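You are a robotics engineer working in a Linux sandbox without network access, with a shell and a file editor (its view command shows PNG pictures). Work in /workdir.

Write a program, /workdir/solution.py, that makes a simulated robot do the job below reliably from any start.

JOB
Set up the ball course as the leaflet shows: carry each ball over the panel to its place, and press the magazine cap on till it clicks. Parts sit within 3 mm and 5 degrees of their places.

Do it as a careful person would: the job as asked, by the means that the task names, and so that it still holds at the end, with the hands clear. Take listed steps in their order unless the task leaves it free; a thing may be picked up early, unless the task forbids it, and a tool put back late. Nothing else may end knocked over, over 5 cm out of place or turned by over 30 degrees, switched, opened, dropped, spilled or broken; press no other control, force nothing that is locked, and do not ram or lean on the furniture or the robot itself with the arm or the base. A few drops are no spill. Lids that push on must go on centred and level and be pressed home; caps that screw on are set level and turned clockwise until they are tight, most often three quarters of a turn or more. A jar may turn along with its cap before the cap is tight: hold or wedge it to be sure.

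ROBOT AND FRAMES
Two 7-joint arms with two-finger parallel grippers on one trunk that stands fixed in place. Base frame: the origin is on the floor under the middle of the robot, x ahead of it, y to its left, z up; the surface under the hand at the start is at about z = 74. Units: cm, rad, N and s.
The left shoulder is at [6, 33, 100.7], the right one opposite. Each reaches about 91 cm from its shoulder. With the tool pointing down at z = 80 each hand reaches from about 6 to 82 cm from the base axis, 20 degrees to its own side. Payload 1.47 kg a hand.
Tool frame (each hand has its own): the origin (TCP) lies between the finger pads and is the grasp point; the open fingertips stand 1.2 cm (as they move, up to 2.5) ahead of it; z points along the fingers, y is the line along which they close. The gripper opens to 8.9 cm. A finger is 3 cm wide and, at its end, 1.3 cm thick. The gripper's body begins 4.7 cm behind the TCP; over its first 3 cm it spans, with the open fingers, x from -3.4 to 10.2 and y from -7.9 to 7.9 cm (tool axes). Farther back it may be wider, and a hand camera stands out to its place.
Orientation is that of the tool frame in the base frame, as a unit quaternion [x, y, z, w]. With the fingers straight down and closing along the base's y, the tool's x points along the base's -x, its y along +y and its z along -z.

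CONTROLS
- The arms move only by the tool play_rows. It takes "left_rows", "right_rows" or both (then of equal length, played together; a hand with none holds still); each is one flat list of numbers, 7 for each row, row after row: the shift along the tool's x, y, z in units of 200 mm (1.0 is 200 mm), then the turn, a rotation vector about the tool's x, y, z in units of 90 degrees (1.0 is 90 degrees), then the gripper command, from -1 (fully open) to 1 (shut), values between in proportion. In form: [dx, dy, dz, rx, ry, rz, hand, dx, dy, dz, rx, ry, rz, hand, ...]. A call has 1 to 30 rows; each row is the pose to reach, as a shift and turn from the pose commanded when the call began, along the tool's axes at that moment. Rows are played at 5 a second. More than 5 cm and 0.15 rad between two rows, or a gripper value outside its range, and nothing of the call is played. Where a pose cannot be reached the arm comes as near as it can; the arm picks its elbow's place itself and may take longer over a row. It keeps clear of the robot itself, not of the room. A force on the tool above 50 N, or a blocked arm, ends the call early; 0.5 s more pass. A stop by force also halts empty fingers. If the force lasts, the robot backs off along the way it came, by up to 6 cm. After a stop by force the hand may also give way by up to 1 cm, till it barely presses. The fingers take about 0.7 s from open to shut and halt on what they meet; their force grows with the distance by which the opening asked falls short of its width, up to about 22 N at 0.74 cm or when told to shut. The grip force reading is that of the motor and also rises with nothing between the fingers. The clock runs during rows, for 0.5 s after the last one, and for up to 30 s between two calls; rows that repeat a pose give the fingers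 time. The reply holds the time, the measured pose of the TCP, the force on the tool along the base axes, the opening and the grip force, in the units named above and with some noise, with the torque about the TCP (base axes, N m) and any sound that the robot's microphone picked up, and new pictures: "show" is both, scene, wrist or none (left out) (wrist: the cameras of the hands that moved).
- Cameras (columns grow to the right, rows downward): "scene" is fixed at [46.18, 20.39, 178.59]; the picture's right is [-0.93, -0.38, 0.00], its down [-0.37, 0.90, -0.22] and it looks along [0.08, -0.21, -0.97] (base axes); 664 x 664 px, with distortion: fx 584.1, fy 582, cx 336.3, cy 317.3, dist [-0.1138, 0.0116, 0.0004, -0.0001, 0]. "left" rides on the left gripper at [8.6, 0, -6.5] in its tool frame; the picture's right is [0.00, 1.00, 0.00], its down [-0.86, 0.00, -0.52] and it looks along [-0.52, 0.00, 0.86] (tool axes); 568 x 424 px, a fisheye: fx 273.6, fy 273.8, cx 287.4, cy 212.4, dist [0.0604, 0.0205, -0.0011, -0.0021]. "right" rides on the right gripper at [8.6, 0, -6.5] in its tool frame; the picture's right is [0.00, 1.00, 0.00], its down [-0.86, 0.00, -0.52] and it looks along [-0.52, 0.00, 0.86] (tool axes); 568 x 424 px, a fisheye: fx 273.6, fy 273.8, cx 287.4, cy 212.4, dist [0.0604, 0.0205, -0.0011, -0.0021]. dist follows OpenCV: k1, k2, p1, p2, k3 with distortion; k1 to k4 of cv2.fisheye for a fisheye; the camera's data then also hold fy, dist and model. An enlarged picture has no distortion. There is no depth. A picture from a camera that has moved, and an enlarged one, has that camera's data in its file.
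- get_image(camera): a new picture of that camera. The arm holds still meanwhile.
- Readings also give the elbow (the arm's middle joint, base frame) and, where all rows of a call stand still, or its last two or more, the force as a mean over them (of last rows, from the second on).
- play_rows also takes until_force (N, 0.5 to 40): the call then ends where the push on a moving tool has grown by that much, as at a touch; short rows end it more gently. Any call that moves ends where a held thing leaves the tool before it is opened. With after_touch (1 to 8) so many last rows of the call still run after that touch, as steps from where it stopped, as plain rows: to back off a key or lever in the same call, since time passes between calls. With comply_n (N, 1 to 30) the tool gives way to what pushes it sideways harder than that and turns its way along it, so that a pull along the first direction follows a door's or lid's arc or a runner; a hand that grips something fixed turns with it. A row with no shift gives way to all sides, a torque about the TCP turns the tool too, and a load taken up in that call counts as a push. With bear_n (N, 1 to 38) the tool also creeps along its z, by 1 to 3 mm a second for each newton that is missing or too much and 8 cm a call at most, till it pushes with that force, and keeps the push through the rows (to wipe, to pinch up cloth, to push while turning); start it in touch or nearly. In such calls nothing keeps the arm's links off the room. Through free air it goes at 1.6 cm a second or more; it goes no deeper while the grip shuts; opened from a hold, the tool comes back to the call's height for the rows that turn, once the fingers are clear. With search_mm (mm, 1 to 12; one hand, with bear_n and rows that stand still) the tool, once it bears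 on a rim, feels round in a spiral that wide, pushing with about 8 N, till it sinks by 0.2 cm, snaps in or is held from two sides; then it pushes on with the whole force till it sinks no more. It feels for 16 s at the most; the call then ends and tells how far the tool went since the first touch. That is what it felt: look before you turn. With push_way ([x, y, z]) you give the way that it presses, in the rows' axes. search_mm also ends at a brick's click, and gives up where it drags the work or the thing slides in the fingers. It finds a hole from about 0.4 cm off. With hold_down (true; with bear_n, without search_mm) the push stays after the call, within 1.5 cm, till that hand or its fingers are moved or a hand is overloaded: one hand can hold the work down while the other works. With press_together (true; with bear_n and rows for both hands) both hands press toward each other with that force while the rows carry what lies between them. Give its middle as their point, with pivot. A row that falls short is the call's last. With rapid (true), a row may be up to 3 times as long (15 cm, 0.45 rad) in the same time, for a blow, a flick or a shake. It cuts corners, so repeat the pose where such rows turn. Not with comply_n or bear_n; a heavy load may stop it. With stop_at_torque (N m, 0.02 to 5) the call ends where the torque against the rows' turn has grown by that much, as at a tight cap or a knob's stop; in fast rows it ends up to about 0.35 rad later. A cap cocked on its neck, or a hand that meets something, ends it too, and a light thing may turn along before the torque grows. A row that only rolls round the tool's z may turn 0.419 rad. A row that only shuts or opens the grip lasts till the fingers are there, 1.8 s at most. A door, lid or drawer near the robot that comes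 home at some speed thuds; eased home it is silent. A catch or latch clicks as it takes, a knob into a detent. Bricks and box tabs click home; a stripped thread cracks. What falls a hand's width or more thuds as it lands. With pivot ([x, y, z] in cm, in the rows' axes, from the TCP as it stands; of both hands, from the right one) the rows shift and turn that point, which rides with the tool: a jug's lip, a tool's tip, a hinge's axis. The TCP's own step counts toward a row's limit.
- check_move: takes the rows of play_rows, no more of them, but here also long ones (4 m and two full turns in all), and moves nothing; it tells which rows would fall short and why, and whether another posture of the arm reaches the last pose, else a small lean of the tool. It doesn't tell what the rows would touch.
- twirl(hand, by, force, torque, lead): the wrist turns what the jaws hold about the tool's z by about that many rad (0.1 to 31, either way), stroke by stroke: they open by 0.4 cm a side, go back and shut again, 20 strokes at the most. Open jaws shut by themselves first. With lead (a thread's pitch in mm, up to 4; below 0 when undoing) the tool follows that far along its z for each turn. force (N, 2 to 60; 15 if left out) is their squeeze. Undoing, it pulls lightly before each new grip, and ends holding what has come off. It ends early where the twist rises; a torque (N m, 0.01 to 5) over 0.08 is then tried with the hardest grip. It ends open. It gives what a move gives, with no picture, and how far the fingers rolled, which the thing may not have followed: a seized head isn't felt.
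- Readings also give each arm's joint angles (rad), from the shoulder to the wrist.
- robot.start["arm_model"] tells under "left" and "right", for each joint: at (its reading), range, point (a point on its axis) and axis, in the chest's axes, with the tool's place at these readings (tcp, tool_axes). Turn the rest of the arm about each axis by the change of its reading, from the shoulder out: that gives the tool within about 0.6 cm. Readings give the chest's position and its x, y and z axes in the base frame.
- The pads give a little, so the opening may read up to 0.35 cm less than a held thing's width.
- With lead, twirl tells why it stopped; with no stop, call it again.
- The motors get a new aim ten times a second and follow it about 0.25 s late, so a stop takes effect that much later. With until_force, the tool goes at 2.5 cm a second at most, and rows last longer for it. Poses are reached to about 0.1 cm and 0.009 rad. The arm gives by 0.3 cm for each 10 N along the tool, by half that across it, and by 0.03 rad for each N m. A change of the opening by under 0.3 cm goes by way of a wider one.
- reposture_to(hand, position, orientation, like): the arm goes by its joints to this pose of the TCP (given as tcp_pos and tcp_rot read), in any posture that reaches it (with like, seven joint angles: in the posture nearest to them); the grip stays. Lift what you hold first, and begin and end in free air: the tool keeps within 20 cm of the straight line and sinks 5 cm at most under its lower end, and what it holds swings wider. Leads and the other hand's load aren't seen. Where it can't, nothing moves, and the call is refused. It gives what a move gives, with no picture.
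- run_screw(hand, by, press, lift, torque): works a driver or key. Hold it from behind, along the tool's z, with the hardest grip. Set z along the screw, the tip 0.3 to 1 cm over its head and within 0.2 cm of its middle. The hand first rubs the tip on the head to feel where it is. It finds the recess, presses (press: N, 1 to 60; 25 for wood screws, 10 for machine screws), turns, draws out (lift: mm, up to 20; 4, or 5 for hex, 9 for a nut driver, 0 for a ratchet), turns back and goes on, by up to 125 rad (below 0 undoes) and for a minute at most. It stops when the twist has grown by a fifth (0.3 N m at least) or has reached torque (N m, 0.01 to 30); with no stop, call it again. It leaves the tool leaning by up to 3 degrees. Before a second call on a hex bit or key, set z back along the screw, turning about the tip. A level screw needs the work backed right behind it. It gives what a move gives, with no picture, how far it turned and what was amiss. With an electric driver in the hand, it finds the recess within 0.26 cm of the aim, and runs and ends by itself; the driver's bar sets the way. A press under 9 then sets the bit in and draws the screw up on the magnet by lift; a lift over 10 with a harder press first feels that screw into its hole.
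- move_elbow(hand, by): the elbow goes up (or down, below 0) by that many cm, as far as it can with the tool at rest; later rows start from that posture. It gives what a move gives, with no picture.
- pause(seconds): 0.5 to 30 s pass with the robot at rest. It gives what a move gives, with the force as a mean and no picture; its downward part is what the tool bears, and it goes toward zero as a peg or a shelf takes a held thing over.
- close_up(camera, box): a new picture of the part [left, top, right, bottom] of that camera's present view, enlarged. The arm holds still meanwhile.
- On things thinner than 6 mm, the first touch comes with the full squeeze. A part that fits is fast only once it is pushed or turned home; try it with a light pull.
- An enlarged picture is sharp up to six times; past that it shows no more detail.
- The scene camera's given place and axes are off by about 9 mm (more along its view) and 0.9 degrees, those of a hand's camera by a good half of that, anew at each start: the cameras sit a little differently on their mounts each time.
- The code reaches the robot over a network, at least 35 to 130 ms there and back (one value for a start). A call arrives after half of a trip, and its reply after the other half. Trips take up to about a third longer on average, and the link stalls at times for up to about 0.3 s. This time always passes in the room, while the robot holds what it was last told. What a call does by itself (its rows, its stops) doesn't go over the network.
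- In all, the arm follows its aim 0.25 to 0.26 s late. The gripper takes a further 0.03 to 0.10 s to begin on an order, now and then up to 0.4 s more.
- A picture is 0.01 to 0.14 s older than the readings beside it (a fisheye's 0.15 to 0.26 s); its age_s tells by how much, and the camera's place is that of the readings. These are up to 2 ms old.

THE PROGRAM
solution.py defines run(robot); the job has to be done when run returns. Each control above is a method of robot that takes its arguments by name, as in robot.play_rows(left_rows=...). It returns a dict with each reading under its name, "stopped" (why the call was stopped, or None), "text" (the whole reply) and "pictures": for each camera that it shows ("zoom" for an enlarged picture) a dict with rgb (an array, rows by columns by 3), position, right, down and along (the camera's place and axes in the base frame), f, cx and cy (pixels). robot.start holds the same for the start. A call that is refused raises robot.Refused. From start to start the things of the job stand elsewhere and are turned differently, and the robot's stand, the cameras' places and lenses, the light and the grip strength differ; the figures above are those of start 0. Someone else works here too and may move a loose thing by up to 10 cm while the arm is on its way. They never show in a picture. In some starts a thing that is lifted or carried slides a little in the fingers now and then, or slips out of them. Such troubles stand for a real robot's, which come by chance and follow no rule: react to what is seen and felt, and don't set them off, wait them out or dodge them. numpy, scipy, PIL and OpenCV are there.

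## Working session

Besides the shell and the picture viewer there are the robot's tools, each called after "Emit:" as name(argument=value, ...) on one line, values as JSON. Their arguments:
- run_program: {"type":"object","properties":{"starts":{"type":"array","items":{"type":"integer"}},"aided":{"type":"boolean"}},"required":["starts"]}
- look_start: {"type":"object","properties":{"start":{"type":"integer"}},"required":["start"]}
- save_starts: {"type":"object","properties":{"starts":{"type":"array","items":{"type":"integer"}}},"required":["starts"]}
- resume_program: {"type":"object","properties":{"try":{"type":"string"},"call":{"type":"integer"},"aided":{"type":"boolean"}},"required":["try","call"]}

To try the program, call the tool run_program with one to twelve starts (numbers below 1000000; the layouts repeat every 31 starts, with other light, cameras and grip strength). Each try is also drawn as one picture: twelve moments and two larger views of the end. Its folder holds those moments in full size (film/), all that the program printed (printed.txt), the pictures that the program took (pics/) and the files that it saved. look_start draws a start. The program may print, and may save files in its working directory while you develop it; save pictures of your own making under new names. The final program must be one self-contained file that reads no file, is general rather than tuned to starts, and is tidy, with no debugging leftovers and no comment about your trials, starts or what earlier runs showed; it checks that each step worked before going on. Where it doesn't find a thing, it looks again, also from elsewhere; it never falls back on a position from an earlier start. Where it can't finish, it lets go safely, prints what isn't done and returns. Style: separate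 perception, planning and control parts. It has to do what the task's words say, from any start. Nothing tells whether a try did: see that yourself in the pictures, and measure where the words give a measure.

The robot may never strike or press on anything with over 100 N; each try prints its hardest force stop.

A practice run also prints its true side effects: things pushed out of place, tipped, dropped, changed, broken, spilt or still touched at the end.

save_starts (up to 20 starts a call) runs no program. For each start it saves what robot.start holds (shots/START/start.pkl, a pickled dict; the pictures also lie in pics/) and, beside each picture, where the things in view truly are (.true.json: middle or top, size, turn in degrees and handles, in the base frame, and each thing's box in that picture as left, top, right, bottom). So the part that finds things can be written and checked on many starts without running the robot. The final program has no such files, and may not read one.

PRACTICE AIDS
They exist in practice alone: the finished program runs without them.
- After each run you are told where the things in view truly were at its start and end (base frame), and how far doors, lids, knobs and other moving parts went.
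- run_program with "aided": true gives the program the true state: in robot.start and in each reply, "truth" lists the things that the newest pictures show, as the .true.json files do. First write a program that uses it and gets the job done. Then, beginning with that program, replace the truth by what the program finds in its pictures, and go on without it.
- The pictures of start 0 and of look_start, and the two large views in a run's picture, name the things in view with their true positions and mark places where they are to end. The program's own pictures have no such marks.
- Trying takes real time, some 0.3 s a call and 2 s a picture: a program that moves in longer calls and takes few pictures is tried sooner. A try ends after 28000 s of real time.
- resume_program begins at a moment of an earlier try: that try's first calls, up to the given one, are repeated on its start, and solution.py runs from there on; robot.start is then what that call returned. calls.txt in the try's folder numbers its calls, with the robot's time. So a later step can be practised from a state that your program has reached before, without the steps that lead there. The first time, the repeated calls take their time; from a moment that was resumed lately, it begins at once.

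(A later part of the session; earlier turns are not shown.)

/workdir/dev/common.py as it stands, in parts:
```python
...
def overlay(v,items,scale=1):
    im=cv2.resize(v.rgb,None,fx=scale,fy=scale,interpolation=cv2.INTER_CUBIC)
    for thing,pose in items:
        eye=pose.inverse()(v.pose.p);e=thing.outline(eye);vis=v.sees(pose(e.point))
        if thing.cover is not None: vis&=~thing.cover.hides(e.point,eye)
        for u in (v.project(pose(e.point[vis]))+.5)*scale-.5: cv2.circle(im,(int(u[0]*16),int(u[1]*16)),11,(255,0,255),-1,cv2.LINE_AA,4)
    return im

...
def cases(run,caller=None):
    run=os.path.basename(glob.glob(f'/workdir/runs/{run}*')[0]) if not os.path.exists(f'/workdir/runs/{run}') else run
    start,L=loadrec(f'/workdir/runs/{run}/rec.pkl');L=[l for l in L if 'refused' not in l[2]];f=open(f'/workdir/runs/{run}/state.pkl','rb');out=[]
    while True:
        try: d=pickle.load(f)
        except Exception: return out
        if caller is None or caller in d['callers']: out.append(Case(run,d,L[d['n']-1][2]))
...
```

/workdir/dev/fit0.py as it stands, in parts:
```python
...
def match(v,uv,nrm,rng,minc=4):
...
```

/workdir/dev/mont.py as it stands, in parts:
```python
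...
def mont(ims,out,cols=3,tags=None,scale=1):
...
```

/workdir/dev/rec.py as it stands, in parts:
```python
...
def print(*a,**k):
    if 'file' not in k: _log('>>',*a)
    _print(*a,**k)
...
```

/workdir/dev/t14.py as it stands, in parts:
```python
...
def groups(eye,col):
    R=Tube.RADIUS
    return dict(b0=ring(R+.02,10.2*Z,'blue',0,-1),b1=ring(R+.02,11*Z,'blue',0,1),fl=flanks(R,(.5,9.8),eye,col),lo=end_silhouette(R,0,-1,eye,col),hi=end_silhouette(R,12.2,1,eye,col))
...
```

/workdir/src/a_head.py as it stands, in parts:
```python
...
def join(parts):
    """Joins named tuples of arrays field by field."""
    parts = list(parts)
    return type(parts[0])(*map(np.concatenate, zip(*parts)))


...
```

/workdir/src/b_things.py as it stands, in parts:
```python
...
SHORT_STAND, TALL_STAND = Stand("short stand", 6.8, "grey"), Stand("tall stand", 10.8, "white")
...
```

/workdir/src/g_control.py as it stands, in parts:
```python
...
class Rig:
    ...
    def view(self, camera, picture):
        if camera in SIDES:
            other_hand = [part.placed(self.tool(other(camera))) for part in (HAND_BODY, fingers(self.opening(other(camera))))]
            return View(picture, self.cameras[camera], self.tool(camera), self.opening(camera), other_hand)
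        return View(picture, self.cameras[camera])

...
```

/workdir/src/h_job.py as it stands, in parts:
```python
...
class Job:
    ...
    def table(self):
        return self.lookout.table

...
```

```bash
cd /workdir/dev; cat > t20.py <<'EOF'
"""Margins: lowest edge scores by thing and kind of view."""
import glob,re,collections,numpy as np,sys
D=collections.defaultdict(list)
for f in sorted(glob.glob('/workdir/runs/%s*/dev.log'%sys.argv[1])):
    L=open(f).read().split('\n')
    for i,l in enumerate(L):
        m=re.match(r'\s*(\d+)\s+\d+\s+ex (.*?) (\d+)v(z?) ([\d.]+) (-?[\d.]+)',l)
        if not m: continue
        n,th,nv,z,e,c=m.groups()
        same=[k for k in L[max(0,i-6):i+8] if k.split()[:1]==[n]]
        kind='held' if any('grip [' in k for k in same) else 'zoom' if z else 'plain%s'%('1' if nv=='1' else 'N')
        D[(kind,th)].append((f.split('/')[-2],n,float(e)))
for key in sorted(D):
    best={}
    for r,n,e in D[key]: best[(r,n)]=max(best.get((r,n),0),e)
    s=sorted(best.items(),key=lambda t:t[1])
    if key[1] in('leaflet','binder'): continue
    print(*key,len(s),'med %.2f'%np.median([e for _,e in s]),' '.join('%s:%s=%.2f'%(r[9:],n,e) for (r,n),e in s[:3]))
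EOF
python3 t20.py '02[23]'
```

```text
held black ball 48 med 0.97 154:97=0.82 156:96=0.87 156:98=0.87
held cap 77 med 0.87 152:194=0.58 144:167=0.59 153:198=0.65
held green ball 48 med 0.92 156:279=0.65 148:258=0.79 153:297=0.81
held hurdle plate 74 med 0.93 141:38=0.76 141:46=0.76 146:74=0.79
held orange ball 54 med 0.89 143:248=0.70 97:269=0.77 147:240=0.81
held red ball 48 med 0.84 97:163=0.68 143:137=0.74 139:141=0.76
held short stand 75 med 0.83 153:221=0.63 157:199=0.64 141:182=0.65
held tall stand 82 med 0.81 142:215=0.55 147:211=0.65 143:218=0.68
held tube 72 med 0.68 144:74=0.49 108:89=0.52 149:107=0.53
held white ball 48 med 0.97 140:112=0.86 108:131=0.87 141:115=0.92
plain1 black ball 32 med 0.58 141:85=0.50 154:87=0.50 140:83=0.52
plain1 cap 42 med 0.75 149:118=0.50 140:55=0.56 157:66=0.60
plain1 green ball 74 med 0.61 147:109=0.48 153:161=0.50 141:313=0.52
plain1 hurdle plate 25 med 0.93 155:28=0.70 108:28=0.71 156:28=0.74
plain1 orange ball 58 med 0.96 144:85=0.46 144:247=0.56 147:109=0.56
plain1 red ball 43 med 0.80 154:132=0.50 150:111=0.58 108:64=0.58
plain1 short stand 55 med 0.81 147:28=0.58 108:194=0.65 148:56=0.66
plain1 tall stand 67 med 0.82 160:249=0.57 142:209=0.63 160:281=0.63
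plain1 tube 26 med 0.74 108:70=0.46 142:56=0.51 145:56=0.54
plain1 white ball 46 med 0.94 150:28=0.60 108:64=0.63 141:28=0.66
plainN ball rack 27 med 0.70 140:22=0.59 154:22=0.62 159:22=0.64
plainN black ball 24 med 0.82 154:22=0.59 142:22=0.68 140:22=0.71
plainN cap 51 med 0.71 141:281=0.54 149:22=0.57 157:347=0.64
plainN green ball 51 med 0.69 140:22=0.50 140:282=0.58 143:297=0.58
plainN hurdle plate 51 med 0.79 140:22=0.66 158:294=0.67 143:297=0.68
plainN orange ball 51 med 0.77 140:282=0.65 143:22=0.65 144:22=0.65
plainN parts rack 27 med 0.60 160:243=0.50 141:281=0.54 143:22=0.54
plainN red ball 24 med 0.68 153:22=0.56 154:22=0.56 141:22=0.58
plainN short stand 27 med 0.75 141:281=0.61 160:243=0.66 140:22=0.67
plainN tall stand 27 med 0.80 160:243=0.61 141:281=0.72 153:22=0.72
plainN tube 24 med 0.69 140:22=0.51 147:22=0.58 158:22=0.59
plainN white ball 24 med 0.81 153:22=0.72 157:22=0.72 152:22=0.73
zoom black ball 24 med 0.98 141:87=0.60 146:116=0.60 147:88=0.65
zoom cap 50 med 0.81 148:153=0.66 160:159=0.74 149:190=0.75
zoom green ball 48 med 1.00 139:266=0.73 140:250=0.75 143:265=0.83
zoom hurdle plate 48 med 0.94 140:30=0.76 146:78=0.76 150:30=0.76
zoom orange ball 53 med 1.00 144:249=0.79 147:236=0.91 143:256=0.98
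zoom red ball 24 med 1.00 154:134=0.85 159:154=0.98 139:134=1.00
zoom short stand 50 med 0.91 153:231=0.64 148:178=0.69 97:227=0.69
zoom tall stand 57 med 0.86 155:217=0.31 108:225=0.42 157:224=0.69
zoom tube 48 med 0.75 153:110=0.47 156:82=0.60 142:58=0.66
zoom white ball 24 med 1.00 139:110=0.97 108:125=0.97 153:141=0.98
```

```bash
cd /workdir/dev; grep "^21[5-9] " ../runs/023_start155/dev.log | cut -c1-170; grep "^22[3-6] " ../runs/023_start108/dev.log | cut -c1-170; python3 - <<'EOF'
from common import *
ims=[]
for run,n in (('023_start155',217),('023_start108',225)):
    for c in cases(run):
        if n-2<=c.n<=n: ims.append(overlay(c.view,[(TALL_STAND,c.table.poses[TALL_STAND])]) if TALL_STAND in c.table.poses else c.view.rgb);print(c.n,c.callers[:3])
mont(ims,'/workdir/v/a.png',4,None,0.7)
EOF
```

```text
215 340    ex tall stand 1v 0.90 0.24 [ 0.4 -0.1 -0. ] [-0.  0. -0.] at [53.03 34.31 74.  ] TERR [ 0.3  0.  -0. ] t0
217 343    ex tall stand 1vz 0.31 0.22 [-1.1  0.5 -0. ] [ 6. 14.  0.] at [52.92 34.35 74.  ] TERR [-0.1  0.2 -0. ] t0
217 343 PLAN tall stand left 1.5 gap 2.00 [52. 34. 85. -0. 30.  0.] [ 69. -11.  89. -30.  30.  -0.]
223 346    ex tall stand 1v 0.78 0.11 [-0.2 -0.4 -0. ] [-0.  0. -0.] at [50.29 43.43 74.  ] TERR [-0.1  0.3 -0. ] t0
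225 348    ex tall stand 1vz 0.42 -0.03 [-0.6 -0.1 -0.3] [4. 3. 0.] at [50.23 43.42 73.97] TERR [-0.5 -0.  -0.3] t0
225 348 PLAN tall stand left 1.1 gap 2.00 [50. 43. 85. 10. 21.  0.] [ 69.  -6.  89. -30.  21.  -0.]
215 ['look', 'check_around', 'g']
217 ['close_up', 'pinpoint', 'approach']
223 ['look', 'check_around', 'g']
225 ['close_up', 'pinpoint', 'approach']
```

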